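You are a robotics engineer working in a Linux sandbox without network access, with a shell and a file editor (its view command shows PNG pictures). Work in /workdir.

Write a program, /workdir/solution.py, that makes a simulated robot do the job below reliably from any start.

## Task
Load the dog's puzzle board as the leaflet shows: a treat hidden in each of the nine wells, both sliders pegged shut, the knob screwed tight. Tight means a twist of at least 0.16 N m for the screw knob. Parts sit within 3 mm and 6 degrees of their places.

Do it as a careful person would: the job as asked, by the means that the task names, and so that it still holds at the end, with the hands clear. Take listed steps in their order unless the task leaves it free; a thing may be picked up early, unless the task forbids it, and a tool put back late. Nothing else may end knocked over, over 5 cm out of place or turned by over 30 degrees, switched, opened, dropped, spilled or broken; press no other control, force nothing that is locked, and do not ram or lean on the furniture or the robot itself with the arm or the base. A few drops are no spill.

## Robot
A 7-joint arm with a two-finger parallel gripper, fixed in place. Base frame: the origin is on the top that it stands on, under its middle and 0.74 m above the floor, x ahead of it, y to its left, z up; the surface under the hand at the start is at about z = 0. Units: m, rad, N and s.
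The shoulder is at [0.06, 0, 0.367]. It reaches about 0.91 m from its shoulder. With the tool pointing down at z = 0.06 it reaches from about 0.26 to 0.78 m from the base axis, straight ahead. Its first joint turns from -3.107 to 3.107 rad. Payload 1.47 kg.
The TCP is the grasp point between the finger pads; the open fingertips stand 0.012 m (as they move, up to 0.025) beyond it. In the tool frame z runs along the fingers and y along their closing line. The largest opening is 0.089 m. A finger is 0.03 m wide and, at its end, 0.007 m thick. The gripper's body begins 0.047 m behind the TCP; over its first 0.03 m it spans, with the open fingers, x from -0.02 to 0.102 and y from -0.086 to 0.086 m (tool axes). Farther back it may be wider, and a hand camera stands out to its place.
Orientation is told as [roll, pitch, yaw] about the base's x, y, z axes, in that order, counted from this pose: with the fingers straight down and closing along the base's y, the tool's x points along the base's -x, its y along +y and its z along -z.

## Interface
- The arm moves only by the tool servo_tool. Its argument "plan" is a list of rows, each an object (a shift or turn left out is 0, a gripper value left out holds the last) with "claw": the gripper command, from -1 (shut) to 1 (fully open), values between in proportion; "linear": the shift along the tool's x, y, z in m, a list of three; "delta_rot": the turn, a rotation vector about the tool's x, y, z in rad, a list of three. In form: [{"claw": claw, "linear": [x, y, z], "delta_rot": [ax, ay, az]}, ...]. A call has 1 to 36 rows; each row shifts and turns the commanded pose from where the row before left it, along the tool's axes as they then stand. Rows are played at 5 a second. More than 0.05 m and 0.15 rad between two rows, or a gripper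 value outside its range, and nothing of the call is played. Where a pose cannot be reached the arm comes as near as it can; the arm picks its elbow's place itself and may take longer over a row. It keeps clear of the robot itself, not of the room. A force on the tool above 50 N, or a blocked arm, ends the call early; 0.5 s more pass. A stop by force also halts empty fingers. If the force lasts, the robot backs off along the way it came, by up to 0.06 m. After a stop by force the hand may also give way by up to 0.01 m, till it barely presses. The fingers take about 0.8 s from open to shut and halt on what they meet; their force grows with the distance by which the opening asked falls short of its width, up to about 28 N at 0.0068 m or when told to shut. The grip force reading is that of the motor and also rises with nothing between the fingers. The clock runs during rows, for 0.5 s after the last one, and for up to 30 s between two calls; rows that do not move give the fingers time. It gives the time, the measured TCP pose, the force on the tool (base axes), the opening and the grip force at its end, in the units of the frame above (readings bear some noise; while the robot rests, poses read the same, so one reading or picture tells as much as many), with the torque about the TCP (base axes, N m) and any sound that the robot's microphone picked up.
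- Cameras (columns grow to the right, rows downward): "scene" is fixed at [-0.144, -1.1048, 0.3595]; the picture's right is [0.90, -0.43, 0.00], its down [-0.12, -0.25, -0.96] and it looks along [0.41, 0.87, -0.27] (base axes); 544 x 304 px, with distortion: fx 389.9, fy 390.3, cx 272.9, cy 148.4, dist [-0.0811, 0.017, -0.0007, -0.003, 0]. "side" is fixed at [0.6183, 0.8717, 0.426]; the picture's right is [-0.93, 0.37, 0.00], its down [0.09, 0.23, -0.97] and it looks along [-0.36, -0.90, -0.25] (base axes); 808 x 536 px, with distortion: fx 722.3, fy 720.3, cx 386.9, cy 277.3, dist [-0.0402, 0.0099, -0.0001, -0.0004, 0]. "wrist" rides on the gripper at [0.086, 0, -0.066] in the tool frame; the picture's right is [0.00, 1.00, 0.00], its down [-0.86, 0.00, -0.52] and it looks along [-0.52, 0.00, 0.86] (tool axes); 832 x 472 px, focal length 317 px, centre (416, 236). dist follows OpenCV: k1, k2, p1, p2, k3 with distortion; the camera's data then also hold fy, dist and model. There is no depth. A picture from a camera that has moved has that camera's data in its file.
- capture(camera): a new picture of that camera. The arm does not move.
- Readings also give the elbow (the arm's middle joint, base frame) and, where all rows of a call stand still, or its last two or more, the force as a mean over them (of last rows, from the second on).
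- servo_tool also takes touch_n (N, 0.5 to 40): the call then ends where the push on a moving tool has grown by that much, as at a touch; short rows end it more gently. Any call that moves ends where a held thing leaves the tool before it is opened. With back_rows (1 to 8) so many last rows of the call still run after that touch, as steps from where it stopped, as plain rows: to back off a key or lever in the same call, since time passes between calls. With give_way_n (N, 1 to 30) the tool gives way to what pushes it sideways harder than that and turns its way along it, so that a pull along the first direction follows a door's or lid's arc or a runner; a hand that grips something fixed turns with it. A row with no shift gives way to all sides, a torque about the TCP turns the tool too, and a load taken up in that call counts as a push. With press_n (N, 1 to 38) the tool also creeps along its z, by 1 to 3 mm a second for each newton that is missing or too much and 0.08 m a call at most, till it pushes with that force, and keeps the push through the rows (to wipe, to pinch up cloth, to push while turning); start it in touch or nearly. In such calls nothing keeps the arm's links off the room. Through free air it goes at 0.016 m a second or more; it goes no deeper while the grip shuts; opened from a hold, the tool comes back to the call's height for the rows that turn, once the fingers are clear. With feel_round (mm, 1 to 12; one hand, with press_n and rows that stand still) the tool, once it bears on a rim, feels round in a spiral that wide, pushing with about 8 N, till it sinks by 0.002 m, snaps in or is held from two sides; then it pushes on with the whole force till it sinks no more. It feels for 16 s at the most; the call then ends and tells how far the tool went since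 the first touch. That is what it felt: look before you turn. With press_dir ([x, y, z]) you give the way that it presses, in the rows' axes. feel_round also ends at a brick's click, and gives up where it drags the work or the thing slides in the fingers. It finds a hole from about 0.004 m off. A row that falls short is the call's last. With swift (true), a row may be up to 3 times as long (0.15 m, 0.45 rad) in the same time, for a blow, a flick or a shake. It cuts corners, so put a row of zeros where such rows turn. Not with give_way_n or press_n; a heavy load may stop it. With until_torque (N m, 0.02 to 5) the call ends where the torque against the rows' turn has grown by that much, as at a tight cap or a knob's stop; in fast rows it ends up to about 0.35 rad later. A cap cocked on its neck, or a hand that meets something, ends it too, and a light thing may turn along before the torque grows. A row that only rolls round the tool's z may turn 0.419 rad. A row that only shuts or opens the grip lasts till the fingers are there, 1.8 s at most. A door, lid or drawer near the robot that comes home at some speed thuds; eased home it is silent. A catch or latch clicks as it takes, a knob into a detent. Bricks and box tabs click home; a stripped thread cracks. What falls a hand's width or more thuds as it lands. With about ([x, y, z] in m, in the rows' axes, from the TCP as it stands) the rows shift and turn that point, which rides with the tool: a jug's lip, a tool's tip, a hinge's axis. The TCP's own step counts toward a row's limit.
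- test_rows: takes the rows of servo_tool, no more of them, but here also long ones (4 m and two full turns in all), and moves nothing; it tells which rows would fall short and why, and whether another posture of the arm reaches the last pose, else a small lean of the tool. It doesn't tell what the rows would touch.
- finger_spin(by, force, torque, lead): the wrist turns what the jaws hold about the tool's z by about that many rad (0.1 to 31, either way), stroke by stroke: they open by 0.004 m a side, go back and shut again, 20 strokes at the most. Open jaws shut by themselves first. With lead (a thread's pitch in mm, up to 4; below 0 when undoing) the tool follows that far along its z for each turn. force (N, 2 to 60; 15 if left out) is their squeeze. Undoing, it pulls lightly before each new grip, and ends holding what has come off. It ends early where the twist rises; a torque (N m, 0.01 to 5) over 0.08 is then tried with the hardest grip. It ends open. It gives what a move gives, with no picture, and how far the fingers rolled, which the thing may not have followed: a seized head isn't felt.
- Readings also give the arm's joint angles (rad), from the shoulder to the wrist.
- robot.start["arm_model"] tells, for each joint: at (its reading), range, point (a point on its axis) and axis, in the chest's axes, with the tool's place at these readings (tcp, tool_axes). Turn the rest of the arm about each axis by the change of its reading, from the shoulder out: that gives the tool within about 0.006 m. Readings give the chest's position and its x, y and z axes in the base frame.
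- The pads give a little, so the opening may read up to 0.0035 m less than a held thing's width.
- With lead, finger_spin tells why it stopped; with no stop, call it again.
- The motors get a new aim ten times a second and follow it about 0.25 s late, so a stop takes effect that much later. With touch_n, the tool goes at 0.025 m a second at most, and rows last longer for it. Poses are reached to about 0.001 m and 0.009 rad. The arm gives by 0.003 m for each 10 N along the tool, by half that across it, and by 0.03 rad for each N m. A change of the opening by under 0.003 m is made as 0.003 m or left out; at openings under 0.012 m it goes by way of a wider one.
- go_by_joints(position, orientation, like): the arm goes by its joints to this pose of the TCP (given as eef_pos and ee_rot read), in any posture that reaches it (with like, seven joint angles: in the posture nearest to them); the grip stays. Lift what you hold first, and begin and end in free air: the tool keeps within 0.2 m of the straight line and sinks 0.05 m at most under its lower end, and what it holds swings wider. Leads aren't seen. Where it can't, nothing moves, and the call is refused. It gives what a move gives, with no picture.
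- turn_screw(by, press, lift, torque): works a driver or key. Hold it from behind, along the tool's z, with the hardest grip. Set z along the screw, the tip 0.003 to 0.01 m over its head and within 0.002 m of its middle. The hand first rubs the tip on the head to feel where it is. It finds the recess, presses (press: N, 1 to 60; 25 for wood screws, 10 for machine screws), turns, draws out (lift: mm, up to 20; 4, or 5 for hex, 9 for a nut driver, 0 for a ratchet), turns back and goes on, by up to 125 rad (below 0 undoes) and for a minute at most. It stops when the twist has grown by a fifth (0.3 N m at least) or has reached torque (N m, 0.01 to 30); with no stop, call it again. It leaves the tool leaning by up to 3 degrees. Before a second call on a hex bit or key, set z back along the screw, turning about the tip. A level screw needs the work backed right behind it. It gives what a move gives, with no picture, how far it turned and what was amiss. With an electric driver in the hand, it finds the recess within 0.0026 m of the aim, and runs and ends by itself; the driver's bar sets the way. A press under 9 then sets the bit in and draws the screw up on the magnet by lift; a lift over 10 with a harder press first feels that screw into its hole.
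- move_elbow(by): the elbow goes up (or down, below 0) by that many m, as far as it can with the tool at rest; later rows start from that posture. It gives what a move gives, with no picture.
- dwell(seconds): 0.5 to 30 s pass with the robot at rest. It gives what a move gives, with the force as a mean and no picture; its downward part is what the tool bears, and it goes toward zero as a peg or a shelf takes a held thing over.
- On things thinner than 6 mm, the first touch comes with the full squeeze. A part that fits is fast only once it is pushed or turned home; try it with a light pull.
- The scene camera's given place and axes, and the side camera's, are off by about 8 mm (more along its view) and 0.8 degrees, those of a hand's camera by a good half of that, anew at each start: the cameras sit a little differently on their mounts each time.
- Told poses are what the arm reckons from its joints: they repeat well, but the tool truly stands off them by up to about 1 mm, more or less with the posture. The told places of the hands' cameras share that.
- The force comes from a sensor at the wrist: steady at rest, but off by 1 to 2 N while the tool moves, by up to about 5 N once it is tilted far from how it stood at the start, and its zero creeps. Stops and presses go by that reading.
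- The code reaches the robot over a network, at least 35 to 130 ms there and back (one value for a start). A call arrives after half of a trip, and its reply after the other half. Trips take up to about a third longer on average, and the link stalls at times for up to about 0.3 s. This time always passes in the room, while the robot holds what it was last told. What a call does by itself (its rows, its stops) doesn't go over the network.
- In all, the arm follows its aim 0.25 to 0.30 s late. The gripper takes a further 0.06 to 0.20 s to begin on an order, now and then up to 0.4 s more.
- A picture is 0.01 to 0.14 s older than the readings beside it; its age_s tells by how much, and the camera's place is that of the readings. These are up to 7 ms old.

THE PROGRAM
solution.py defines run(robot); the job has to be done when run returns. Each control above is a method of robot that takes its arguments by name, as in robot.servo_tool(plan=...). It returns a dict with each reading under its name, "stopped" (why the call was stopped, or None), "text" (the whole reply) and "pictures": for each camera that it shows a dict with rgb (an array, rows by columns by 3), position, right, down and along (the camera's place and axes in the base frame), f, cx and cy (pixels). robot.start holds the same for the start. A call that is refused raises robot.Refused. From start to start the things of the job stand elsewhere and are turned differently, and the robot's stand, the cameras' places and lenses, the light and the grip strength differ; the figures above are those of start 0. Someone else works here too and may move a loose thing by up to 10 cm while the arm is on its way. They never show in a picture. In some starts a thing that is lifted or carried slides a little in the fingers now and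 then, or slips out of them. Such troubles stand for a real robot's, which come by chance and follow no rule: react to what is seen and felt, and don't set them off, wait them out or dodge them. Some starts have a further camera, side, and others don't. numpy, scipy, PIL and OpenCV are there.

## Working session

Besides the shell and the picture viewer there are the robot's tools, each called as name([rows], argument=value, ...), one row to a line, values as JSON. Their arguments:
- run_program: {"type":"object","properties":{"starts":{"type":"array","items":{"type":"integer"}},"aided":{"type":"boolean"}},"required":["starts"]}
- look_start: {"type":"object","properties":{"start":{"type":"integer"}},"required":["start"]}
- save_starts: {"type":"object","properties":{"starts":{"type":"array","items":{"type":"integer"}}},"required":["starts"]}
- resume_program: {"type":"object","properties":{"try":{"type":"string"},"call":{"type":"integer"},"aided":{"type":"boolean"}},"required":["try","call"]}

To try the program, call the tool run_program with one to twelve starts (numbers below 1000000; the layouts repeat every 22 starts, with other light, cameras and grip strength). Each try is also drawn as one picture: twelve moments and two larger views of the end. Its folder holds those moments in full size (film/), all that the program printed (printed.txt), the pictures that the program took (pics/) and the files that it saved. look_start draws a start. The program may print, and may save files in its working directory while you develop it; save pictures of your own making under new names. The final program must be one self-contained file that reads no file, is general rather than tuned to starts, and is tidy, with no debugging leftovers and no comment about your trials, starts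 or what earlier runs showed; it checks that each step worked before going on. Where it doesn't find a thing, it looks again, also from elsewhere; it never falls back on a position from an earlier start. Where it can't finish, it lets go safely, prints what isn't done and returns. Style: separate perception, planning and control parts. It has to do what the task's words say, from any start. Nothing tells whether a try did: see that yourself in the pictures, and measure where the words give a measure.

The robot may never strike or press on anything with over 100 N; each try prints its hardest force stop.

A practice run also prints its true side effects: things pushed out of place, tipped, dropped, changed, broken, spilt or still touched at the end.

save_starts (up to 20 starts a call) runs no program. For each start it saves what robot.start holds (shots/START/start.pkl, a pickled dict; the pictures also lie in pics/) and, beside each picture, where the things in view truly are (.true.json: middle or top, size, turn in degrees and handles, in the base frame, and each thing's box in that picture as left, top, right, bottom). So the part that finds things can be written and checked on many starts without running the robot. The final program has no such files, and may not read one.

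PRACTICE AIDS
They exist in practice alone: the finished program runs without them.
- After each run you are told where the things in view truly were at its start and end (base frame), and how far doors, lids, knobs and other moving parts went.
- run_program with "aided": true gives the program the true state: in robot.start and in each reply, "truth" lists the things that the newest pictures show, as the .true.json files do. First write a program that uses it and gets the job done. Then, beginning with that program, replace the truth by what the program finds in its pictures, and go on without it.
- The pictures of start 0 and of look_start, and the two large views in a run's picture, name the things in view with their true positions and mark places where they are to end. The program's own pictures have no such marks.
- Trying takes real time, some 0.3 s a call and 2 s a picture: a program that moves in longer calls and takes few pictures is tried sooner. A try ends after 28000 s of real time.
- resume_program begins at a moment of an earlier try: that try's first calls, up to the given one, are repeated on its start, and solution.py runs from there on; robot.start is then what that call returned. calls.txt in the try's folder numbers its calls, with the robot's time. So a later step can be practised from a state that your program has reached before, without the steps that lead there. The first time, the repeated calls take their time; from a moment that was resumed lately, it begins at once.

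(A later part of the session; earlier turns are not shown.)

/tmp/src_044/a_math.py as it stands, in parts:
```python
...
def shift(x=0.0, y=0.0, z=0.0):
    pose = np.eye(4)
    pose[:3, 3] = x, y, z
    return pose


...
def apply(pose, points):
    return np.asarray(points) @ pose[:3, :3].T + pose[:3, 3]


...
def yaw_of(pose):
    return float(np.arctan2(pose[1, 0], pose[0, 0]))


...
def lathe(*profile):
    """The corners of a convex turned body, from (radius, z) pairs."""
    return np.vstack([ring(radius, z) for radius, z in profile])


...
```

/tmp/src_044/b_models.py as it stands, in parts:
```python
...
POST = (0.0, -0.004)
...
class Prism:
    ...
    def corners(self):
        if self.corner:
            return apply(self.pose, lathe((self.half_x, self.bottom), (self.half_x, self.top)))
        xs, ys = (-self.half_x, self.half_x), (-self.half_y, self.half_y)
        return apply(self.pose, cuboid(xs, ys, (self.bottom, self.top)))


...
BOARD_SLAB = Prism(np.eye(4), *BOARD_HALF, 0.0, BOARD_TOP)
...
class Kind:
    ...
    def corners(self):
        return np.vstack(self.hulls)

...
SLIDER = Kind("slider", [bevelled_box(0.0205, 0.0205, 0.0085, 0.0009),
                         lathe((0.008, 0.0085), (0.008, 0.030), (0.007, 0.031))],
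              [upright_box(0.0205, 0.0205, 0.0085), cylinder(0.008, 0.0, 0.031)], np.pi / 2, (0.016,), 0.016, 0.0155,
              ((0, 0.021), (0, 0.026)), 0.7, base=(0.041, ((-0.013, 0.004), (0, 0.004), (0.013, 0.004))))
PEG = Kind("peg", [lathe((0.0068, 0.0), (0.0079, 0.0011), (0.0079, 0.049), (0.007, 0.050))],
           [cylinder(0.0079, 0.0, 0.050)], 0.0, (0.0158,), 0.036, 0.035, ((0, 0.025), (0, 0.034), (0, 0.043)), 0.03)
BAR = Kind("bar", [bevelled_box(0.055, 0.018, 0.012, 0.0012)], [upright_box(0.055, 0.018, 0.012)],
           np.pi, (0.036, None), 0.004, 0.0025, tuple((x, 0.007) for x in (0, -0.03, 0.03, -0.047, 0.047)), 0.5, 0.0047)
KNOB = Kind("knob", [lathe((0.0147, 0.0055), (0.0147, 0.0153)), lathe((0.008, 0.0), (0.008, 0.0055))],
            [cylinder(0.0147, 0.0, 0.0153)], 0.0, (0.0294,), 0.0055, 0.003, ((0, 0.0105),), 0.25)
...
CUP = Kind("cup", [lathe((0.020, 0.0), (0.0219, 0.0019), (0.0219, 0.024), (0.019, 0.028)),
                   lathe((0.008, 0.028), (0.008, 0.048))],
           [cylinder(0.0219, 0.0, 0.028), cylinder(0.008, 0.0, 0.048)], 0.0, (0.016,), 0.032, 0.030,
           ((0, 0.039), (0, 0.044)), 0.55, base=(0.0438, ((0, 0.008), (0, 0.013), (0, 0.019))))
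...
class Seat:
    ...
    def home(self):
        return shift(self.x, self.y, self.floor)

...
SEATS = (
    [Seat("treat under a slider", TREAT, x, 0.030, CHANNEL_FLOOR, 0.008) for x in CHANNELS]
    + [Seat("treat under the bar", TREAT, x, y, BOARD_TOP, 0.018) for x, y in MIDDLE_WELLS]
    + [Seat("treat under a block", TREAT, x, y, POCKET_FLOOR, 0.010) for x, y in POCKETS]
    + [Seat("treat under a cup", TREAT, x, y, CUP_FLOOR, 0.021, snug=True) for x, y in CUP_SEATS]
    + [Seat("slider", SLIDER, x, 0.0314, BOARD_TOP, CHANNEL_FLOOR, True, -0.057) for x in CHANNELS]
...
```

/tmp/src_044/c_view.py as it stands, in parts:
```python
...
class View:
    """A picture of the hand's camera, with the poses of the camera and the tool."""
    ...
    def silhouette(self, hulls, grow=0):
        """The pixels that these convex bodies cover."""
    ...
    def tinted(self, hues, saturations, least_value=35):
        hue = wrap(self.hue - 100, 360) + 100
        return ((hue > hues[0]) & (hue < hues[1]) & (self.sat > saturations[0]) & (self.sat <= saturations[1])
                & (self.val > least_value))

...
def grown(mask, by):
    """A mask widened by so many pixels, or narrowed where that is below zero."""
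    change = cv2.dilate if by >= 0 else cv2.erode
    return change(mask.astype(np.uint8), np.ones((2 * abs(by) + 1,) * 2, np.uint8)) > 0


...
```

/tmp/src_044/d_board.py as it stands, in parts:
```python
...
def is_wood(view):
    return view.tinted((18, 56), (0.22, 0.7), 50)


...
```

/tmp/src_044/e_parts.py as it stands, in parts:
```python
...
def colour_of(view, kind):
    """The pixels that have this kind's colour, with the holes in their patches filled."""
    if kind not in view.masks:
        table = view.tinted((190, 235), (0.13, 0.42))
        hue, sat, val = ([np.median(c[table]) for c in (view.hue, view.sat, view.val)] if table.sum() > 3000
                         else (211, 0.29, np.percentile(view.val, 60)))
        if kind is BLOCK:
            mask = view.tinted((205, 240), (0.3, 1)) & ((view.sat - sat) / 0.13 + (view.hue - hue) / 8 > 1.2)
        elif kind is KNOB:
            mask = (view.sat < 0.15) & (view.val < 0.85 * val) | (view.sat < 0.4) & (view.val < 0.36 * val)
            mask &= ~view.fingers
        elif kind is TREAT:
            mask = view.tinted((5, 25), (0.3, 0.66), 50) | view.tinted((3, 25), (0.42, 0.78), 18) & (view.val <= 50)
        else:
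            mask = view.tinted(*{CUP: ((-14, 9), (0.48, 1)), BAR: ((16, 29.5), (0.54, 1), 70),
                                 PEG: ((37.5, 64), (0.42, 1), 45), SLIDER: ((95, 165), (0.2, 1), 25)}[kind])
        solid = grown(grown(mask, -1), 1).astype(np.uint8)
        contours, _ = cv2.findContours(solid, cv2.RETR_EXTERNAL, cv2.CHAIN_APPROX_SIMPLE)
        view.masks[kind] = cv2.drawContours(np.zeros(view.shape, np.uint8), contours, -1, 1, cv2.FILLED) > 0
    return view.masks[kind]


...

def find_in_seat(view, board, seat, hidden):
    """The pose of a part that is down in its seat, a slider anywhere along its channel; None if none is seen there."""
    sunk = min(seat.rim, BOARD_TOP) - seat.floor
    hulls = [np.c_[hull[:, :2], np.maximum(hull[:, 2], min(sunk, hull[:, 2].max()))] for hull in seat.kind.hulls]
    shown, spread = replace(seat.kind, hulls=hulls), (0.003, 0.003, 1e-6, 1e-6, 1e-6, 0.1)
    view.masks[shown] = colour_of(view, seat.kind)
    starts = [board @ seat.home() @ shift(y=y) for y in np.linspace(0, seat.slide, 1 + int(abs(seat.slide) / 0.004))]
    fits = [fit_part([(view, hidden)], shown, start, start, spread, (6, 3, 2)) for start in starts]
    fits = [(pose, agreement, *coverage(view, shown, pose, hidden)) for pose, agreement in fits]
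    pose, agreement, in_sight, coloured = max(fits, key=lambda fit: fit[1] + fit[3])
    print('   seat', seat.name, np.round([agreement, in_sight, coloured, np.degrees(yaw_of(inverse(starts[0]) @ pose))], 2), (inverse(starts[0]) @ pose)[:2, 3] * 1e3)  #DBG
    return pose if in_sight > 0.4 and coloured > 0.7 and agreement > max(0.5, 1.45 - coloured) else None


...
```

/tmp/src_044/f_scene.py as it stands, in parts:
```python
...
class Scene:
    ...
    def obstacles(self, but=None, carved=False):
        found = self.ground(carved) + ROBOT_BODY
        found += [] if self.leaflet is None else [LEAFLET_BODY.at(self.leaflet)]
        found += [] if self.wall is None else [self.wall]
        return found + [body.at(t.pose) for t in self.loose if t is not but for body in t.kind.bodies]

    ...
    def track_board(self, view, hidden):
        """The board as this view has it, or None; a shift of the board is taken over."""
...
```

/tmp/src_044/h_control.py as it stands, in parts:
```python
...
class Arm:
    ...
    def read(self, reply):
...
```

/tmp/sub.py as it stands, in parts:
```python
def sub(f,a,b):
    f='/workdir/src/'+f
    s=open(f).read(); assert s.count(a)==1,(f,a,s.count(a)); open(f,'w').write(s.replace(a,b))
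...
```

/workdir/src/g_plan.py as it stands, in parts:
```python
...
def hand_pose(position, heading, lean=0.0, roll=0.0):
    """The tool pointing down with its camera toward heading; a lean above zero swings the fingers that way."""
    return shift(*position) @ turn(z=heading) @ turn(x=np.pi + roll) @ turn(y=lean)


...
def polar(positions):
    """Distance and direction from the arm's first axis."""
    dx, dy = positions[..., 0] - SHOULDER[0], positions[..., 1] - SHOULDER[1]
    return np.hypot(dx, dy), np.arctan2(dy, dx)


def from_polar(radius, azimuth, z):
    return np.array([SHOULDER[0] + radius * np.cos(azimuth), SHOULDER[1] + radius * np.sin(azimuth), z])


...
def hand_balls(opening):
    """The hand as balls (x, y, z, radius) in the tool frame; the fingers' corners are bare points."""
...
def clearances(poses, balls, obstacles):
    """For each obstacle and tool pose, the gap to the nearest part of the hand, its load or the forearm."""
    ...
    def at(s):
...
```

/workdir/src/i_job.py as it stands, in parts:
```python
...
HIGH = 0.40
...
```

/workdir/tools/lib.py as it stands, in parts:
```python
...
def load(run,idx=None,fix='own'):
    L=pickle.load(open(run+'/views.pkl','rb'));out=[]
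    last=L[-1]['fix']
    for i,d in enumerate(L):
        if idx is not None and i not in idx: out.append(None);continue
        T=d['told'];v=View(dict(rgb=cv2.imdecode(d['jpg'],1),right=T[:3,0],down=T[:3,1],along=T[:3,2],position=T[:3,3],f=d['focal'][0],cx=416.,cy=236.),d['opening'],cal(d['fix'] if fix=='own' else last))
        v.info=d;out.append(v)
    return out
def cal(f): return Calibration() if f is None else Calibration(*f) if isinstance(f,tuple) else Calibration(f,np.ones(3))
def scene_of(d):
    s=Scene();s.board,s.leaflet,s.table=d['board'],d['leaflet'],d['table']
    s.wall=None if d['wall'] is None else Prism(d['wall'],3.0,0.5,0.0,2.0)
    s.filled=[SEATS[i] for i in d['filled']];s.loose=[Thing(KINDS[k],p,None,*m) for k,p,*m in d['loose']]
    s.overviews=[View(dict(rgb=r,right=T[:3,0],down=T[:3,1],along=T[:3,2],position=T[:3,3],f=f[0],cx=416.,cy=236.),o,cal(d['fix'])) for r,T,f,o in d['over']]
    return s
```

View /tmp/b.png

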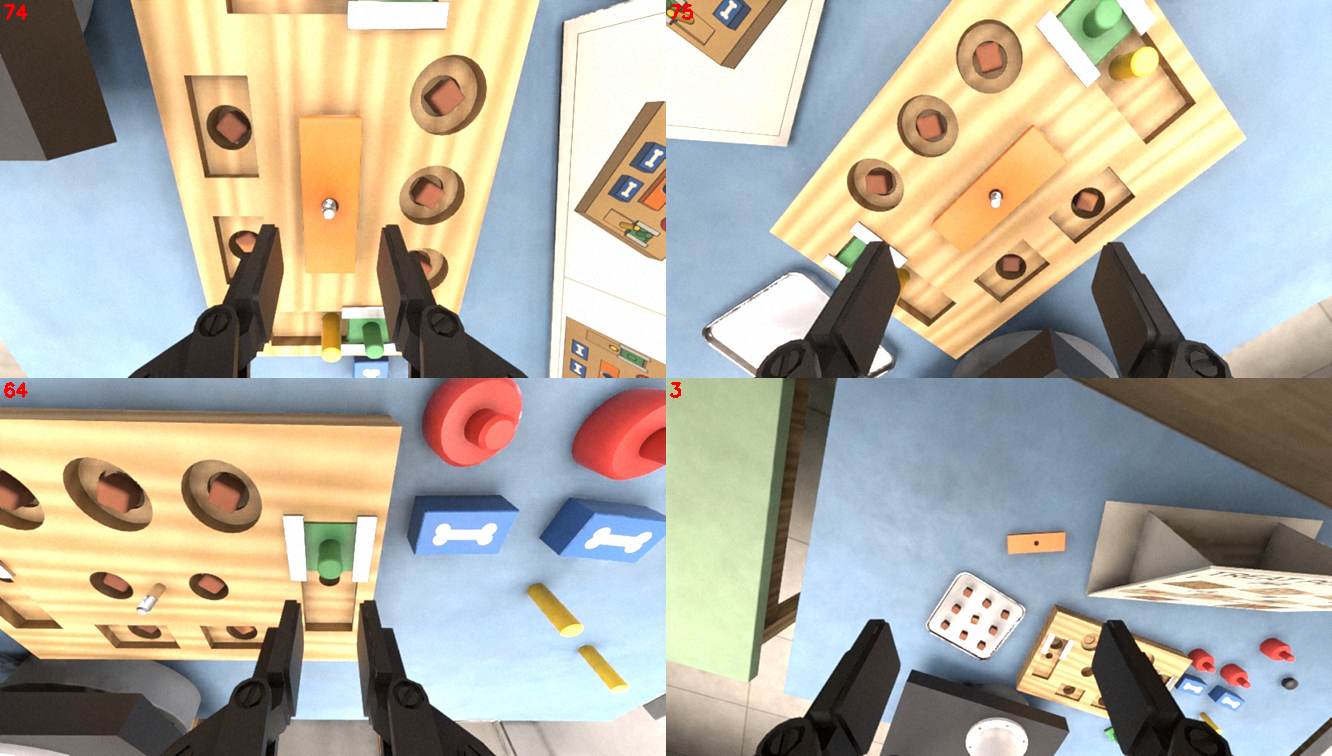

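```bash
cd /workdir && cat > /tmp/bar_test.py <<'EOF'
exec(open('/workdir/tools/lib.py').read())
import builtins
P=builtins.print
D=pickle.load(open('/tmp/knobviews.pkl','rb'))
def mk(d):
    T=d['told'];return View(dict(rgb=cv2.imdecode(d['jpg'],1),right=T[:3,0],down=T[:3,1],along=T[:3,2],position=T[:3,3],f=d['focal'][0],cx=416.,cy=236.),d['opening'],cal(d['fix']))
def print(*a): pass
seen=set()
for d in D:
    if d['pos'] and '2013' not in d['run']: continue
    v=mk(d);s=scene_of(d['state'])
    board=s.track_board(v,np.zeros(v.shape,bool))
    if board is None: continue
    bar=v.silhouette(BAR.at(board@SEATS[13].home()),-3)&~v.fingers&~v.silhouette([apply(board@shift(*POST),lathe((0.017,0.049),(0.017,0.075)))])
    wood=v.silhouette([BOARD_SLAB.at(board).corners()])&~v.fingers&is_wood(v)&~bar
    q=lambda im,m,ps,f:' '.join(f%x for x in np.percentile(im[m],ps))
    P(d['run'][:3],d['run'][9:],d['i'],'bar h',q(v.hue,bar,(5,50,95),'%.0f'),'s',q(v.sat,bar,(5,50,95),'%.2f'),'v',q(v.val,bar,(50,),'%.0f'),'| wood h',q(v.hue,wood,(5,50,95),'%.0f'),'s',q(v.sat,wood,(5,50,95),'%.2f'),'v',q(v.val,wood,(50,),'%.0f'),np.round(v.gains,2),'cov %.2f'%colour_of(v,BAR)[bar].mean())
EOF
time python3 /tmp/bar_test.py
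```

```text
034 1009 51 bar h 24 26 27 s 0.64 0.68 0.76 v 229 | wood h 26 32 34 s 0.37 0.44 0.60 v 203 [0.94 1.   1.07] cov 1.00
034 1031 51 bar h 23 24 25 s 0.65 0.68 0.76 v 182 | wood h 24 32 34 s 0.36 0.42 0.64 v 166 [0.93 1.   1.1 ] cov 1.00
034 1032 63 bar h 24 25 25 s 0.62 0.65 0.80 v 268 | wood h 25 31 34 s 0.38 0.44 0.60 v 230 [1.07 1.   0.98] cov 1.00
034 1045 52 bar h 24 25 25 s 0.61 0.65 0.69 v 219 | wood h 25 33 34 s 0.37 0.42 0.59 v 189 [1.01 1.   0.95] cov 1.00
034 1079 50 bar h 23 24 25 s 0.66 0.70 0.81 v 203 | wood h 24 32 34 s 0.38 0.43 0.59 v 187 [0.93 1.   1.09] cov 1.00
034 173 67 bar h 22 24 25 s 0.66 0.69 0.74 v 186 | wood h 24 32 34 s 0.37 0.43 0.66 v 167 [0.77 1.   1.27] cov 1.00
041 2000 51 bar h 23 24 25 s 0.66 0.69 0.78 v 178 | wood h 24 33 34 s 0.38 0.43 0.61 v 155 [1.06 1.   0.94] cov 1.00
041 2009 52 bar h 24 26 26 s 0.64 0.68 0.72 v 237 | wood h 26 32 34 s 0.36 0.42 0.61 v 204 [0.99 1.   1.  ] cov 1.00
041 2010 52 bar h 24 26 27 s 0.65 0.69 0.73 v 240 | wood h 25 32 34 s 0.37 0.44 0.60 v 202 [0.99 1.   1.06] cov 1.00
044 2011 54 bar h 25 25 28 s 0.53 0.60 0.67 v 251 | wood h 26 32 38 s 0.32 0.42 0.61 v 231 [0.98 1.   1.03] cov 0.86
044 2012 52 bar h 23 24 25 s 0.62 0.66 0.78 v 245 | wood h 26 33 35 s 0.37 0.43 0.60 v 213 [0.99 1.   1.01] cov 1.00
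044 2013 82 bar h 23 30 32 s 0.51 0.57 0.74 v 267 | wood h 25 34 48 s 0.25 0.39 0.57 v 267 [1.05 1.   1.04] cov 0.35
044 2013 83 bar h 23 30 35 s 0.44 0.55 0.67 v 268 | wood h 24 34 48 s 0.25 0.39 0.58 v 267 [1.05 1.   1.04] cov 0.44
044 2013 84 bar h 24 31 35 s 0.49 0.56 0.66 v 267 | wood h 24 34 49 s 0.25 0.39 0.56 v 267 [1.05 1.   1.04] cov 0.32
044 2013 85 bar h 22 33 37 s 0.53 0.60 0.71 v 267 | wood h 25 38 49 s 0.24 0.38 0.57 v 267 [1.05 1.   1.04] cov 0.28
044 2013 86 bar h 21 28 31 s 0.58 0.67 0.83 v 267 | wood h 24 29 47 s 0.28 0.43 0.60 v 266 [1.05 1.   1.04] cov 0.79
044 2013 74 bar h 27 31 34 s 0.54 0.60 0.69 v 267 | wood h 25 33 49 s 0.25 0.41 0.59 v 267 [1.05 1.   1.04] cov 0.11
044 2014 53 bar h 24 26 26 s 0.68 0.70 0.74 v 216 | wood h 29 33 34 s 0.37 0.43 0.58 v 192 [0.99 1.   0.99] cov 1.00
044 2015 52 bar h 24 25 26 s 0.61 0.67 0.77 v 244 | wood h 24 33 34 s 0.37 0.43 0.58 v 200 [0.98 1.   1.01] cov 1.00
044 2016 53 bar h 23 24 25 s 0.61 0.64 0.81 v 195 | wood h 25 33 34 s 0.37 0.43 0.62 v 172 [1.   1.   1.04] cov 1.00
044 2017 51 bar h 24 25 25 s 0.65 0.69 0.73 v 240 | wood h 25 33 34 s 0.37 0.42 0.62 v 198 [1.07 1.   0.96] cov 1.00
044 2019 52 bar h 25 26 27 s 0.56 0.62 0.75 v 265 | wood h 24 33 35 s 0.37 0.42 0.56 v 215 [1.05 1.   0.95] cov 1.00
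044 2020 53 bar h 24 25 26 s 0.60 0.63 0.75 v 224 | wood h 25 32 35 s 0.35 0.43 0.61 v 200 [1.04 1.   1.  ] cov 1.00
044 2021 53 bar h 24 25 26 s 0.64 0.68 0.72 v 219 | wood h 24 33 34 s 0.36 0.43 0.64 v 189 [0.96 1.   1.05] cov 1.00
044 2031 53 bar h 24 25 26 s 0.54 0.62 0.72 v 246 | wood h 25 31 37 s 0.29 0.43 0.62 v 226 [1.04 1.   1.  ] cov 0.96
real	0m1.576s
user	0m1.688s
sys	0m0.107s
```

```bash
cd /workdir && cat > /tmp/e1.py <<'EOF'
exec(open('/tmp/sub.py').read())
sub('e_parts.py','''            mask = view.tinted((5, 25), (0.3, 0.66), 50) | view.tinted((3, 25), (0.42, 0.78), 18) & (view.val <= 50)
        else:
            mask = view.tinted(*{CUP: ((-14, 9), (0.48, 1)), BAR: ((16, 29.5), (0.54, 1), 70),
                                 PEG: ((37.5, 64), (0.42, 1), 45), SLIDER: ((95, 165), (0.2, 1), 25)}[kind])
''','''            mask = view.tinted((5, 25), (0.3, 0.66), 50) | view.tinted((3, 25), (0.42, 0.78), 18) & (view.val <= 50)
        elif kind is BAR:
            mask = view.tinted((16, 29.5), (0.54, 1), 70) | view.tinted((16, 37), (0.48, 1)) & (view.rgb[..., 0] > 245)
        else:
            mask = view.tinted(*{CUP: ((-14, 9), (0.48, 1)), PEG: ((37.5, 64), (0.42, 1), 45),
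                                 SLIDER: ((95, 165), (0.2, 1), 25)}[kind])
''')
sub('e_parts.py','''def find_in_seat(view, board, seat, hidden):''','''def seated_colour(view, board, seat):
    """The pixels that may show a seat's part. The knob mirrors the bar under it, so there darkness is enough."""
    mask = colour_of(view, seat.kind)
    around = view.silhouette([apply(board @ seat.home(), lathe((0.035, -BAR.height), (0.035, 0.0)))]) & ~view.fingers
    if seat.kind is not KNOB or not around.any():
        return mask
    return mask | grown(grown((view.val < 0.48 * np.percentile(view.val[around], 75)) & ~view.fingers, -1), 1)


def find_in_seat(view, board, seat, hidden):''')
sub('e_parts.py','view.masks[shown] = colour_of(view, seat.kind)','view.masks[shown] = seated_colour(view, board, seat)')
EOF
python3 /tmp/e1.py; python3 /tmp/bar_test.py | cut -c1-14,100-; sed -n 1,8p runs/044_start2018/log.txt; python3 tools/pic.py 044_start2018 3 0.55 0 1 2 3 4 5
```

```text
034 1009 51 ba   1.07] cov 1.00
034 1031 51 ba   1.1 ] cov 1.00
034 1032 63 ba   0.98] cov 1.00
034 1045 52 ba   0.95] cov 1.00
034 1079 50 ba   1.09] cov 1.00
034 173 67 bar  1.27] cov 1.00
041 2000 51 ba   0.94] cov 1.00
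041 2009 52 ba   1.  ] cov 1.00
041 2010 52 ba   1.06] cov 1.00
044 2011 54 ba   1.03] cov 1.00
044 2012 52 ba   1.01] cov 1.00
044 2013 82 ba   1.04] cov 1.00
044 2013 83 ba   1.04] cov 0.80
044 2013 84 ba   1.04] cov 0.98
044 2013 85 ba   1.04] cov 1.00
044 2013 86 ba   1.04] cov 1.00
044 2013 74 ba   1.04] cov 1.00
044 2014 53 ba   0.99] cov 1.00
044 2015 52 ba   1.01] cov 1.00
044 2016 53 ba   1.04] cov 1.00
044 2017 51 ba   0.96] cov 1.00
044 2019 52 ba   0.95] cov 1.00
044 2020 53 ba   1.  ] cov 1.00
044 2021 53 ba   1.05] cov 1.00
044 2031 53 ba   1.  ] cov 0.96
[0 p-1] survey
[19 p5] calibrated [-0.734 -0.681  1.181] [1.074 1.    0.909] [0.892 0.348 0.492 0.395 0.33 ]
[23 p6] loose [3, 2, 0, 2, 2, 1, 0]
[23 p6] fill ('treat under a slider', -0.126)
[26 p7]    well 0.0 0.0
[26 p7]    well 0.1 0.0
[26 p7]    well 0.0 0.0
[26 p7]    well 0.0 0.0
```

View /tmp/a.png

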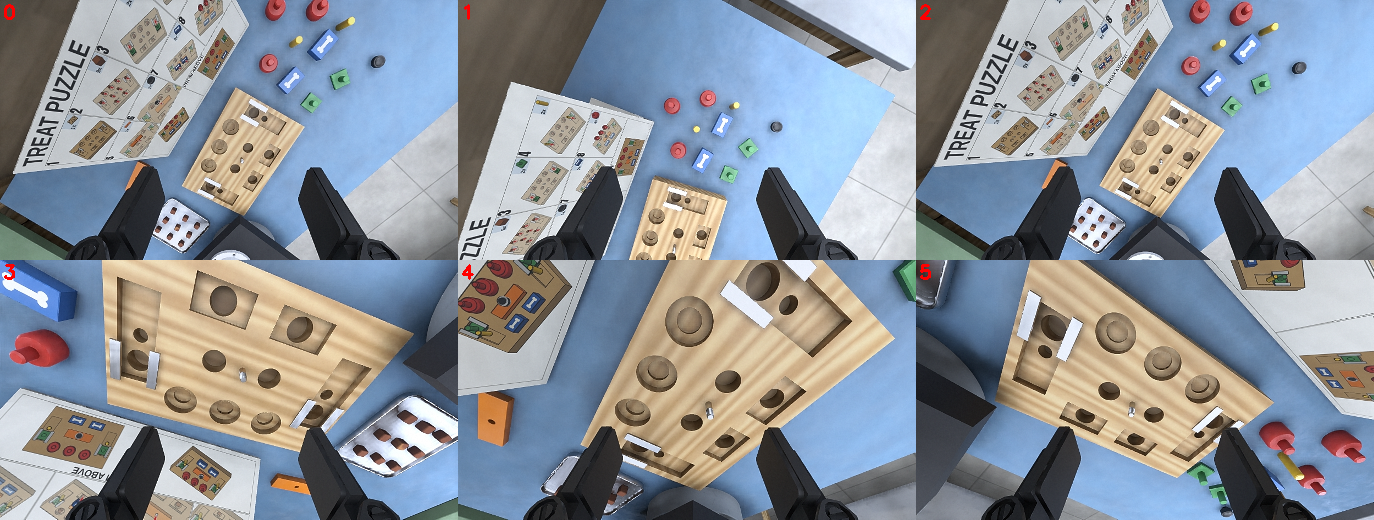

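```bash
cd /workdir && sed -n 1,300p src/g_plan.py
```

```text
# =============================================================================
# Planning: reach, clearance, viewpoints and routes
# =============================================================================

MAX_SWIVEL = 2.5
OVER_PARTS = 0.056  # above this, a way is clear even of parts that weren't seen or have been moved
LINK_RADIUS = 0.06
STROKE_STEPS = 6  # of HEADINGS, in one stroke on the knob


def hand_pose(position, heading, lean=0.0, roll=0.0):
    """The tool pointing down with its camera toward heading; a lean above zero swings the fingers that way."""
    return shift(*position) @ turn(z=heading) @ turn(x=np.pi + roll) @ turn(y=lean)


def hand_angles(poses):
    """The heading, lean and roll of hand_pose."""
    return (np.arctan2(poses[..., 0, 1], -poses[..., 1, 1]), np.arctan2(poses[..., 2, 0], -poses[..., 2, 2]),
            -np.arcsin(np.clip(poses[..., 2, 1], -1, 1)))


def polar(positions):
    """Distance and direction from the arm's first axis."""
    dx, dy = positions[..., 0] - SHOULDER[0], positions[..., 1] - SHOULDER[1]
    return np.hypot(dx, dy), np.arctan2(dy, dx)


def from_polar(radius, azimuth, z):
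    return np.array([SHOULDER[0] + radius * np.cos(azimuth), SHOULDER[1] + radius * np.sin(azimuth), z])


def swivel(poses):
    """How far the last joint is turned from the middle of its range, where the camera looks toward the robot."""
    return wrap(hand_angles(poses)[0] - polar(poses[..., :3, 3])[1])


def raised(pose, by):
    return shift(z=by) @ pose


def arm_chain(poses):
    """The wrist's two points and the elbow for each tool pose, with the elbow up."""
    axis = poses[:, :3, 2]
    flange = poses[:, :3, 3] - 0.2467 * axis
    outward = unit((flange - SHOULDER) * (1, 1, 0))
    wrist = flange - 0.076 * unit(outward - axis * (outward * axis).sum(1, keepdims=True))
    span = np.linalg.norm(wrist - SHOULDER, axis=1, keepdims=True)
    along = np.clip((0.298 ** 2 - 0.351 ** 2 + span ** 2) / (2 * span), -0.298, 0.298)
    toward = unit(wrist - SHOULDER)
    elbow = SHOULDER + toward * along + np.cross(toward, np.cross(UP, outward)) * np.sqrt(0.298 ** 2 - along ** 2)
    return flange, wrist, elbow


def reach_strain(poses):
    """0 where the arm stands easily, rising to 1 where it is about fully folded or stretched."""
    span = np.linalg.norm(arm_chain(poses)[1] - SHOULDER, axis=1)
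    return np.maximum(0, np.maximum((0.150 - span) / 0.047, (span - 0.612) / 0.032))


def wrist_bend(poses):
    """The angle of the sixth joint. Near zero, the arm has to swing its elbow far to turn the hand a little."""
    flange, wrist, elbow = arm_chain(poses)
    outward = unit((flange - SHOULDER) * (1, 1, 0))
    forearm, hand = (np.arctan2((way * outward).sum(1), -way[:, 2]) for way in (wrist - elbow, poses[:, :3, 2]))
    return forearm - 0.2225 - hand


def hand_balls(opening):
    """The hand as balls (x, y, z, radius) in the tool frame; the fingers' corners are bare points."""
    inner, tip = opening / 2, tip_reach(opening)
    balls = [(0.09, 0, -0.074, 0.025), (0.06, 0, -0.105, 0.014), (-0.043, 0, -0.105, 0.029),
             (0, 0, -0.068, 0.025), (0, 0, -0.15, 0.047), (0, 0, -0.2, 0.05)]
    for s in (-1, 1):
        for x in np.linspace(-0.015, 0.015, 5):
            balls += [(x, s * (inner + y), tip - z, 0)
                      for y, z in ((0, 0), (0.007, 0), (0.0105, 0.014), (0.0105, 0.026))]
        balls += [(x, s * (inner + 0.011), tip - 0.044, 0.013) for x in (-0.008, 0.008)]
        balls += [(0, s * (inner + 0.028), tip - 0.074, 0.018), (0, s * 0.035, -0.068, 0.025),
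                  (0, s * 0.022, -0.105, 0.04)]
    return np.array(balls, float)


def may_meet(obstacle, links):
    """Whether the arm's links, given as points, have to mind an obstacle. The arm keeps off the robot by itself."""
    own = any(obstacle is body for body in ROBOT_BODY)
    return not own and obstacle.top > min(0.15, links[..., 2].min() - LINK_RADIUS - 0.04)


def clearances(poses, balls, obstacles):
    """For each obstacle and tool pose, the gap to the nearest part of the hand, its load or the forearm."""
    flange, wrist, elbow = arm_chain(poses)
    links = np.stack([flange, wrist] + [wrist + (elbow - wrist) * s for s in (0.2, 0.4, 0.6, 0.8, 1)], axis=1)
    hand = balls[:, :3] @ poses[:, :3, :3].transpose(0, 2, 1) + poses[:, None, :3, 3]
    gaps = []
    for obstacle in obstacles:
        nearest = (obstacle.distance(hand) - balls[:, 3]).min(1)
        if may_meet(obstacle, links):
            nearest = np.minimum(nearest, obstacle.distance(links).min(1) - LINK_RADIUS)
        gaps.append(nearest)
    return np.array(gaps)


def near(obstacles, poses):
    """Leaves out the low obstacles that are far from all these tool poses; a leaning hand brings the wrist low."""
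    within = 0.2 if poses[:, 2, 2].max() < -0.75 else 0.45
    return [o for o in obstacles if o.top > 0.09 or o.distance(poses[:, :3, 3]).min() < within]


def pose_cost(poses, balls, obstacles, least_gap):
    """How awkward each tool pose is; infinite where it is out of reach or too near to something."""
    gaps = clearances(poses, balls, near(obstacles, poses))
    strain = reach_strain(poses)
    turned = np.abs(swivel(poses))
    sideways = np.abs((np.cross(unit((poses[:, :3, 3] - SHOULDER) * (1, 1, 0)), poses[:, :3, 2]))[:, 2])
    cost = 3 * np.exp(-np.maximum(gaps, 0) / 0.004).max(0) + 2 * strain + 0.15 * turned ** 2 + 6 * sideways ** 2
    cost += 15 * np.clip(0.2 - wrist_bend(poses), 0, 0.3)
    return np.where((gaps.min(0) > least_gap) & (strain < 1) & (turned < MAX_SWIVEL), cost, np.inf)


def viewpoints(target, distance, balls, obstacles, wish):
    """Tool poses whose camera is aimed at the target, the best first. wish adds a cost to each pose."""
    poses, costs = [], []
    for heading, lean in itertools.product(HEADINGS, (-0.3, -0.15, 0.0, 0.2, 0.4, 0.55)):
        pose = hand_pose((0, 0, 0), heading, lean)
        pose = shift(*(target - apply(pose @ CAMERA_MOUNT, (0, 0, distance)))) @ pose
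        poses.append(pose)
        costs.append(1.0 * (0.3 - lean) ** 2 + wish(pose))
    costs = costs + pose_cost(np.array(poses), balls, obstacles, 0.02)
    return [poses[i] for i in np.argsort(costs) if np.isfinite(costs[i])]


def close_looks(place, first_swivel):
    """Aims, distances and swivels for seeing a place from several sides. The last ones serve at full stretch."""
    radius, azimuth = polar(place)
    looks = list(itertools.product([place], (0.19, 0.26), (first_swivel, 0.0, -first_swivel)))
    return looks + [(from_polar(radius - short, azimuth + aside / radius, place[2]), 0.21, 0.0)
                    for short in (0.03, 0.1) for aside in (0.07, -0.07)]


def even_shares(rows):
    return np.linspace(0, 1, max(1, int(np.ceil(rows))) + 1)[1:]


def gentle_shares(rows):
    """The share of a way that is done after each row, with half steps at the start and the stop."""
    shares = even_shares(rows)
    return shares if rows < 0.4 else np.r_[shares - shares[0] / 2, 1.0]


def straight(start, goal, step=0.04, spin=0.12, shares=gentle_shares):
    """Poses along a straight line, one for each row."""
    way, change = goal[:3, 3] - start[:3, 3], rotvec(inverse(start) @ goal)
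    return [shift(*(way * s)) @ start @ turn(*(change * s)) for s in shares(max(norm(way) / step, norm(change) / spin))]


def sweep(start, goal, bow, timing, upright):
    """Poses from start to goal. bow 0 is a straight line, 1 an arc about the robot, more a wider one.

    timing is the stretch of the way in which the hand turns; upright has it point straight down in the middle of that.
    """
    (r0, a0), (r1, a1) = polar(start[:3, 3]), polar(goal[:3, 3])
    first, last = (np.r_[swivel(p), hand_angles(p)[1:]] for p in (start, goal))

    def at(s):
        line = start[:3, 3] + (goal[:3, 3] - start[:3, 3]) * s
        arc = from_polar(r0 + (r1 - r0) * s + 0.3 * max(bow - 1, 0) * s * (1 - s), a0 + (a1 - a0) * s, line[2])
        position = arc if bow else line
        share = np.interp(s, timing, (0, 1))
        turned, lean, roll = first + (last - first) * share
        kept = np.interp(share, (0, 0.3, 0.7, 1), (1, 0, 0, 1)) if upright else 1
        return hand_pose(position, polar(position)[1] + turned, lean * kept, roll * kept)

    fine = np.linspace(0, 1, 21)
    probes = [at(s) for s in fine]
    steps = [inverse(a) @ b for a, b in zip(probes, probes[1:])]
    effort = np.r_[0, np.cumsum([max(norm(d[:3, 3]) / 0.042, norm(rotvec(d)) / 0.13, 1e-6) for d in steps])]
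    return [at(s) for s in np.interp(gentle_shares(effort[-1]) * effort[-1], effort, fine)]


def routes(start, goal, balls, obstacles):
    """Clear ways between two tool poses as lists of row poses; roomy ones first, and of those the low and short."""
    ends = np.array([start, goal])
    room = clearances(ends, balls, obstacles).min(1) - 0.0015
    easy = max(0.3, reach_strain(ends).max() + 0.1)
    low, high = sorted(ends[:, 2, 3])
    heights = [low, high] + [high + more for more in (0.02, 0.04, 0.07, 0.11, 0.17, 0.25) if high + more < 0.46]
    hang = max(end[2, 3] - (apply(end, balls[:, :3])[:, 2] - balls[:, 3]).min() for end in ends)
    heights.sort(key=lambda height: height - hang < OVER_PARTS)
    swivels_leaning = np.ptp(swivel(ends)) > 1.0 and np.abs(hand_angles(ends)[1]).max() > 0.42
    manners = list(itertools.product((True, False)[not swivels_leaning:], (0, 1, 2), ((0, 1), (0, 0.4), (0.6, 1))))

    def clear(poses, strain, margin):
        poses = np.array(poses)
        poses = np.concatenate([poses, (poses[1:] + poses[:-1]) / 2])
        gaps = clearances(poses, balls, obstacles).min(1)
        return reach_strain(poses).max() <= strain and (gaps > np.minimum(margin, room)).all()

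    def lifted(pose, height, limits):
        rise = max(0, height - pose[2, 3])
        tops = (raised(pose, rise), pose @ shift(z=rise / pose[2, 2]))
        return next((top for top in tops if clear([pose] + straight(pose, top, 0.02), *limits)), None)

    for limits, height in itertools.product(((easy, 0.014), (1.0, 0.014), (1.0, 0.005)), heights):
        a, b = (lifted(end, height, limits) for end in ends)
        if a is None or b is None:
            continue
        for upright, bow, timing in manners:
            way = (straight(start, a) if height > start[2, 3] else []) + sweep(a, b, bow, timing, upright)
            way += straight(b, goal) if height > goal[2, 3] else []
            if clear([start] + way, *limits):
                yield way


def stroke(start, press):
    """Poses that turn the knob on by one stroke, following its thread down and pressing by that much more."""
    angles = np.linspace(0, STROKE_STEPS * HEADINGS[1], 31)[1:]
    depths = THREAD_PITCH * angles / (2 * np.pi) + press * np.minimum(1, angles / 0.2)
    return [start @ shift(z=depth) @ turn(z=angle) for angle, depth in zip(angles, depths)]


def probes(seat, radius):
    """Small shifts and turns of a part with which to feel for its opening, the likeliest first."""
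    offsets = np.vstack([np.zeros((1, 3)), ring(radius, 0, 6)[[0, 3, 1, 4, 2, 5]]])
    return [flat_pose(*offset, yaw * seat.keyed) for offset, yaw in zip(offsets, itertools.cycle((0, 0.012, -0.012)))]


# =============================================================================
# Planning: the arm's posture
# =============================================================================

ELBOW_SWING = -0.1  # the third joint's angle at which the folded arm keeps best clear of itself
JOINT_MARGINS = np.array([0.2, 0.2, 0.2, 0.05, 0.2, 0.2, 0.2])
TOO_AWKWARD = 8.0  # about that of a joint at its limit or a link at an obstacle
LOOKAHEAD = 3  # rows


class Joints:
    """The arm's joints, from the robot's own model of them. A posture is a set of their angles."""

    def __init__(self, start):
        model, chest = start["arm_model"], np.array(start["chest position"])
        self.at, self.limits = np.array(model["at"]), np.array(model["range"]).T
        self.points, self.axes = model["point"] + chest, unit(np.array(model["axis"]))
        self.tool = shift(*(model["tcp"] + chest))
        self.tool[:3, :3] = Rotation.from_matrix(np.transpose(model["tool_axes"])).as_matrix()

    def forward(self, posture):
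        """The tool's pose, and for each joint a point on its axis and that axis."""
        turns = Rotation.from_rotvec(self.axes * (posture - self.at)[:, None]).as_matrix()
        frames = np.tile(np.eye(4), (len(turns), 1, 1))
        frames[:, :3, :3], frames[:, :3, 3] = turns, self.points - np.einsum("jab,jb->ja", turns, self.points)
        frames = np.array(list(itertools.accumulate(frames, np.matmul)))
        points, axes = (np.einsum("jab,jb->ja", frames[:, :3, :3], local) for local in (self.points, self.axes))
        return frames[-1] @ self.tool, points + frames[:, :3, 3], axes

    def miss(self, posture, goal):
        """The shift and turn that the tool lacks to a pose, and the Jacobian."""
        pose, points, axes = self.forward(posture)
        lack = np.r_[(goal - pose)[:3, 3], cv2.Rodrigues(goal[:3, :3] @ pose[:3, :3].T)[0][:, 0]]
        return lack, np.vstack([np.cross(axes, pose[:3, 3] - points).T, axes.T])

    def track(self, posture, poses):
        """The postures in which the servo gets to these poses: it moves the joints as little as it can."""
        for pose in poses:
            for _ in range(20):
                lack, jac = self.miss(posture, pose)
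                step = jac.T @ np.linalg.solve(jac @ jac.T + 1e-5 * np.eye(6), lack)
                posture = posture + step * min(1, 0.06 / (np.abs(step).max() + 1e-9))
                if norm(step) < 0.01:
                    break
            yield posture

    def swing(self, posture, side):
        """Postures, step by step, in which the elbow swings to one side while the tool stays put."""
        place, way = self.forward(posture)[0], side * np.eye(len(posture))[2]
        for _ in range(30):
            idle = np.linalg.svd(self.miss(posture, place)[1])[2][-1]
            way = idle * np.sign(idle @ way)
            posture = next(self.track(posture + 0.15 * way, [place]))
            yield posture

    def wander(self, first, last):
        """How far the fingers stray while the joints go evenly between two postures with the same tool pose."""
        lack = self.miss((first + last) / 2, self.forward(first)[0])[0]
        return norm(lack[:3]) + 0.08 * norm(lack[3:])

    def easiest(self, pose):
        """The posture for a tool pose that has the elbow up and the wrist unwound."""
        rough = np.array([polar(pose[:3, 3])[1], -0.3, 0.0, 2.2, 0.0, 1.0, -swivel(pose)])
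        return list(self.track(rough, [pose] * 3))[-1]

    def between(self, first, last):
        """The tool's poses while the joints go evenly from one posture to another."""
        return [self.forward(posture)[0] for posture in np.linspace(first, last, 16)]

    def awkwardness(self, posture, obstacles):
        """0 with the elbow up; it grows toward the joints' limits, the robot's body, obstacles and a flipped wrist."""
        _, points, axes = self.forward(posture)
```

```bash
cd /workdir && sed -n 1,16p runs/044_start2018/trace.txt | cut -c1-260; cat src/h_control.py
```

```text
### [0 p-1] survey
1 servo_tool {'plan': 4, 'claw': 1.0} -> clock: 1.5 | eef_pos: [0.3136, -0.2957, 0.4002] | ee_rot: [0.002, 0.0, 0.0] | contact_force: [-0.1, 0.1, -0.1] | wrist_torque: [-0.02, -0.01, 0.0] | opening: 0.0888 | grip_force: 0.1 | joint angles: [-0.949, -0.302, 0.0
2 go_by_joints {'position': [0.3464597287913018, -0.33397728033627344, 0.4], 'orientation': [2.220446049250313e-16, 0.2999999999999998, 2.2797564794365783], 'like': [-0.8618593129500838, -0.35745417602430707, -7.525033301993223e-05, 2.283917208947298, 8.483994
3 capture {'camera': 'wrist'} -> pic 0 None
4 test_rows {'plan': 6} -> every row is in reach
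5 servo_tool {'plan': 6} -> clock: 7.8 | eef_pos: [0.3412, -0.5305, 0.3996] | ee_rot: [-0.002, 0.499, 2.058] | contact_force: [0.0, -0.4, -0.1] | wrist_torque: [0.05, -0.01, 0.02] | opening: 0.0888 | grip_force: 0.1 | joint angles: [-0.953, 0.07, -0.134, 1.943
6 capture {'camera': 'wrist'} -> pic 1 None
7 test_rows {'plan': 6} -> every row is in reach
8 servo_tool {'plan': 6} -> clock: 9.8 | eef_pos: [0.3545, -0.3244, 0.4] | ee_rot: [0.0, 0.309, 2.311] | contact_force: [-0.1, -0.1, 0.0] | wrist_torque: [0.03, -0.01, 0.01] | opening: 0.0888 | grip_force: 0.0 | joint angles: [-0.86, -0.37, 0.024, 2.299, 0.014
9 capture {'camera': 'wrist'} -> pic 2 None
10 test_rows {'plan': 15} -> every row is in reach
11 servo_tool {'plan': 15, 'claw': 1.0} -> clock: 16.3 | eef_pos: [0.2388, -0.2663, 0.167] | ee_rot: [-0.002, -0.005, 0.521] | contact_force: [0.0, -0.1, 0.2] | wrist_torque: [0.01, 0.01, 0.0] | opening: 0.0888 | grip_force: 0.0 | joint angles: [-1.164, -0.185
12 go_by_joints {'position': [0.23848179509965006, -0.26679455843542793, 0.1672753351248559], 'orientation': [-0.0020000000000000573, -0.004999999999999893, 0.5210000000000001], 'like': [-0.8700354072526334, -0.18314079705329275, -0.1189102062787453, 2.7724765
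13 capture {'camera': 'wrist'} -> pic 3 None
14 test_rows {'plan': 16} -> every row is in reach
15 servo_tool {'plan': 16, 'claw': 1.0} -> clock: 21.7 | eef_pos: [0.2783, -0.263, 0.1417] | ee_rot: [-0.007, -0.002, 2.353] | contact_force: [-0.2, -0.1, 0.0] | wrist_torque: [0.0, -0.02, -0.01] | opening: 0.0888 | grip_force: 0.1 | joint angles: [-0.648, -0.


# =============================================================================
# Control: the arm, the jaws and the hand's camera
# =============================================================================

class Arm:
    """Turns poses into the robot's rows and keeps its latest readings."""

    def __init__(self, robot):
        self.robot = robot
        self.joints = Joints(robot.start)
        self.calibration = Calibration()
        self.bias = np.zeros(3)
        self.read(robot.start)

    def read(self, reply):
        self.reply = reply
        self.tool = shift(*(reply["eef_pos"] + self.bias))
        self.tool[:3, :3] = Rotation.from_euler("xyz", reply["ee_rot"]).as_matrix() @ np.diag([-1.0, 1.0, -1.0])
        self.posture = np.array(reply["joint angles"], float)
        self.opening = reply["opening"]
        self.force = np.array(reply["contact_force"], float)  #DBG
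        self.stopped = reply["stopped"]

    def rows(self, poses):
        steps = [inverse(a) @ b for a, b in zip([self.tool] + poses, poses)]
        return [{"linear": step[:3, 3].tolist(), "delta_rot": rotvec(step).tolist()} for step in steps]

    def can_follow(self, poses):
        stride = int(np.ceil(len(poses) / 36))
        return "every row is in reach" in self.robot.test_rows(plan=self.rows(poses[::-stride][::-1]))["text"]

    def follow(self, poses, opening=None, **options):
        """Plays the poses as rows. Tells whether the tool got to the last one unhindered."""
        poses = [pose for a, b in zip([self.tool] + poses, poses) for pose in straight(a, b, 0.047, 0.143, even_shares)]
        for first in range(0, len(poses), 36):
            part = poses[first:first + 36]
            plan = self.rows(part)
            if opening is not None:
                plan[0]["claw"] = float(np.clip(2 * opening / FULL_OPENING - 1, -1, 1))
            self.read(self.robot.servo_tool(plan=plan, **options))
            error = inverse(part[-1]) @ self.tool
            if self.stopped or norm(error[:3, 3]) > 0.007 or norm(rotvec(error)) > 0.03:
                return False
        return True

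    def line(self, goal, step=0.04, **options):
        return self.follow(straight(self.tool, goal, step), **options)

    def settle(self, goal):
        """Goes to a nearby pose and takes out what the joints' play leaves over."""
        self.line(goal, 0.02)
        for _ in range(2):
            if gap(goal, self.tool) > 0.0005:
                self.follow([goal])

    def jaws(self, opening):
        self.follow([self.tool], opening)

    def twist(self, poses, torque):
        """Turns what the jaws hold. Tells whether the torque rose by that much."""
        self.follow(poses, touch_n=15, until_torque=torque)
        return "torque grew" in (self.stopped or "")

    def go_by_joints(self, goal, like):
        angles = Rotation.from_matrix(goal[:3, :3] @ np.diag([-1.0, 1.0, -1.0])).as_euler("xyz")
        self.read(self.robot.go_by_joints(position=goal[:3, 3].tolist(), orientation=angles.tolist(), like=list(like)))

    def swing_elbow(self, postures, leeway):
        """Goes through postures that have the tool where it is, in hops in which it strays no farther than leeway."""
        place = self.tool
        while postures:
            within = itertools.takewhile(lambda posture: self.joints.wander(self.posture, posture) < leeway, postures)
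            hop = max(1, len(list(within)))
            if not self.hop(place, postures[hop - 1]):
                return
            postures = postures[hop:]

    def hop(self, goal, posture):
        """Goes by the joints, if the robot will. Tells whether it got there."""
        try:
            self.go_by_joints(goal, posture.tolist())
        except self.robot.Refused:
            return False
        return not self.stopped

    def change_posture(self, goal):
        """Goes to the goal by the joints, ending with the elbow up and the last joint near its middle."""
        self.go_by_joints(goal, self.joints.easiest(goal).tolist())

    def look(self):
        """A picture of the hand's camera; the camera's pose is the steadier reading of the tool's, too."""
        reply = self.robot.capture(camera="wrist")
        self.opening = reply.get("opening", self.opening)
        view = View(reply["pictures"]["wrist"], self.opening, self.calibration)
        self.bias = view.tool[:3, 3] - self.reply["eef_pos"]
        self.tool = view.tool
        return view
```

```bash
cd /workdir && cat > /tmp/ov.py <<'EOF'
exec(open('/workdir/tools/lib.py').read())
run='runs/044_start2018'
V=load(run,range(7))
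d=V[2].info['state'];s=scene_of(d)
print('board',s.board[:3,3],np.degrees(yaw_of(s.board)),'wall',s.wall and s.wall.pose[:3,3],s.wall and np.degrees(yaw_of(s.wall.pose)),'leaflet',s.leaflet[:3,3]);print(s.table.round(2).tolist())
for x in (-0.27,0.02,0.33):
    spot=apply(s.board,(x,0.06,0));radius,azimuth=polar(spot)
    lean = float(np.interp(radius, (0.25, 0.55), (0.2, 0.5)))
    g=hand_pose(from_polar(np.clip(radius + 0.06, 0.44, 0.60), azimuth, HIGH), azimuth, lean)
    print(spot.round(2),round(radius,2),round(azimuth,2),clearances(np.array([g]),hand_balls(0.089),s.obstacles()).ravel().round(3))
print([ (t['name'],t['centre']) for t in V[2].info['truth'] if 'treat' not in t['name']])
EOF
python3 /tmp/ov.py
```

```text
board [ 0.23636699 -0.25679046  0.        ] -78.59174830135565 wall [0.86912167 0.10842533 0.        ] -82.88893176483683 leaflet [ 0.41934413 -0.31423276  0.        ]
[[0.44, -0.51], [0.42, -0.34], [0.39, -0.09], [0.38, -0.08], [0.36, -0.06], [0.32, -0.06], [-0.12, -0.4], [-0.12, -0.76], [-0.11, -0.77], [-0.08, -0.79], [-0.05, -0.81], [0.03, -0.86], [0.07, -0.88], [0.11, -0.88], [0.15, -0.85], [0.22, -0.79], [0.39, -0.63], [0.44, -0.56]]
[0.24 0.02 0.  ] 0.18 0.11 [ 0.385  0.4    0.482  0.423  0.43   0.514  0.54   0.448  0.485  0.339  0.146 -0.222]
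[ 0.3  -0.26  0.  ] 0.36 -0.84 [ 0.384  0.347  0.343  0.406  0.386  0.344  0.346  0.401  0.47   0.327  0.202 -0.003]
[ 0.36 -0.57  0.  ] 0.64 -1.08 [0.382 0.362 0.426 0.524 0.498 0.379 0.363 0.49  0.554 0.45  0.231 0.028]
[('puzzle board', [0.241, -0.252, 0.031]), ('cover cup', [0.35, -0.486, 0.024]), ('cover cup', [0.423, -0.587, 0.024]), ('cover cup', [0.346, -0.65, 0.024]), ('bone block', [0.278, -0.493, 0.013]), ('bone block', [0.278, -0.605, 0.013]), ('slider lid', [0.19, -0.491, 0.016])]
```

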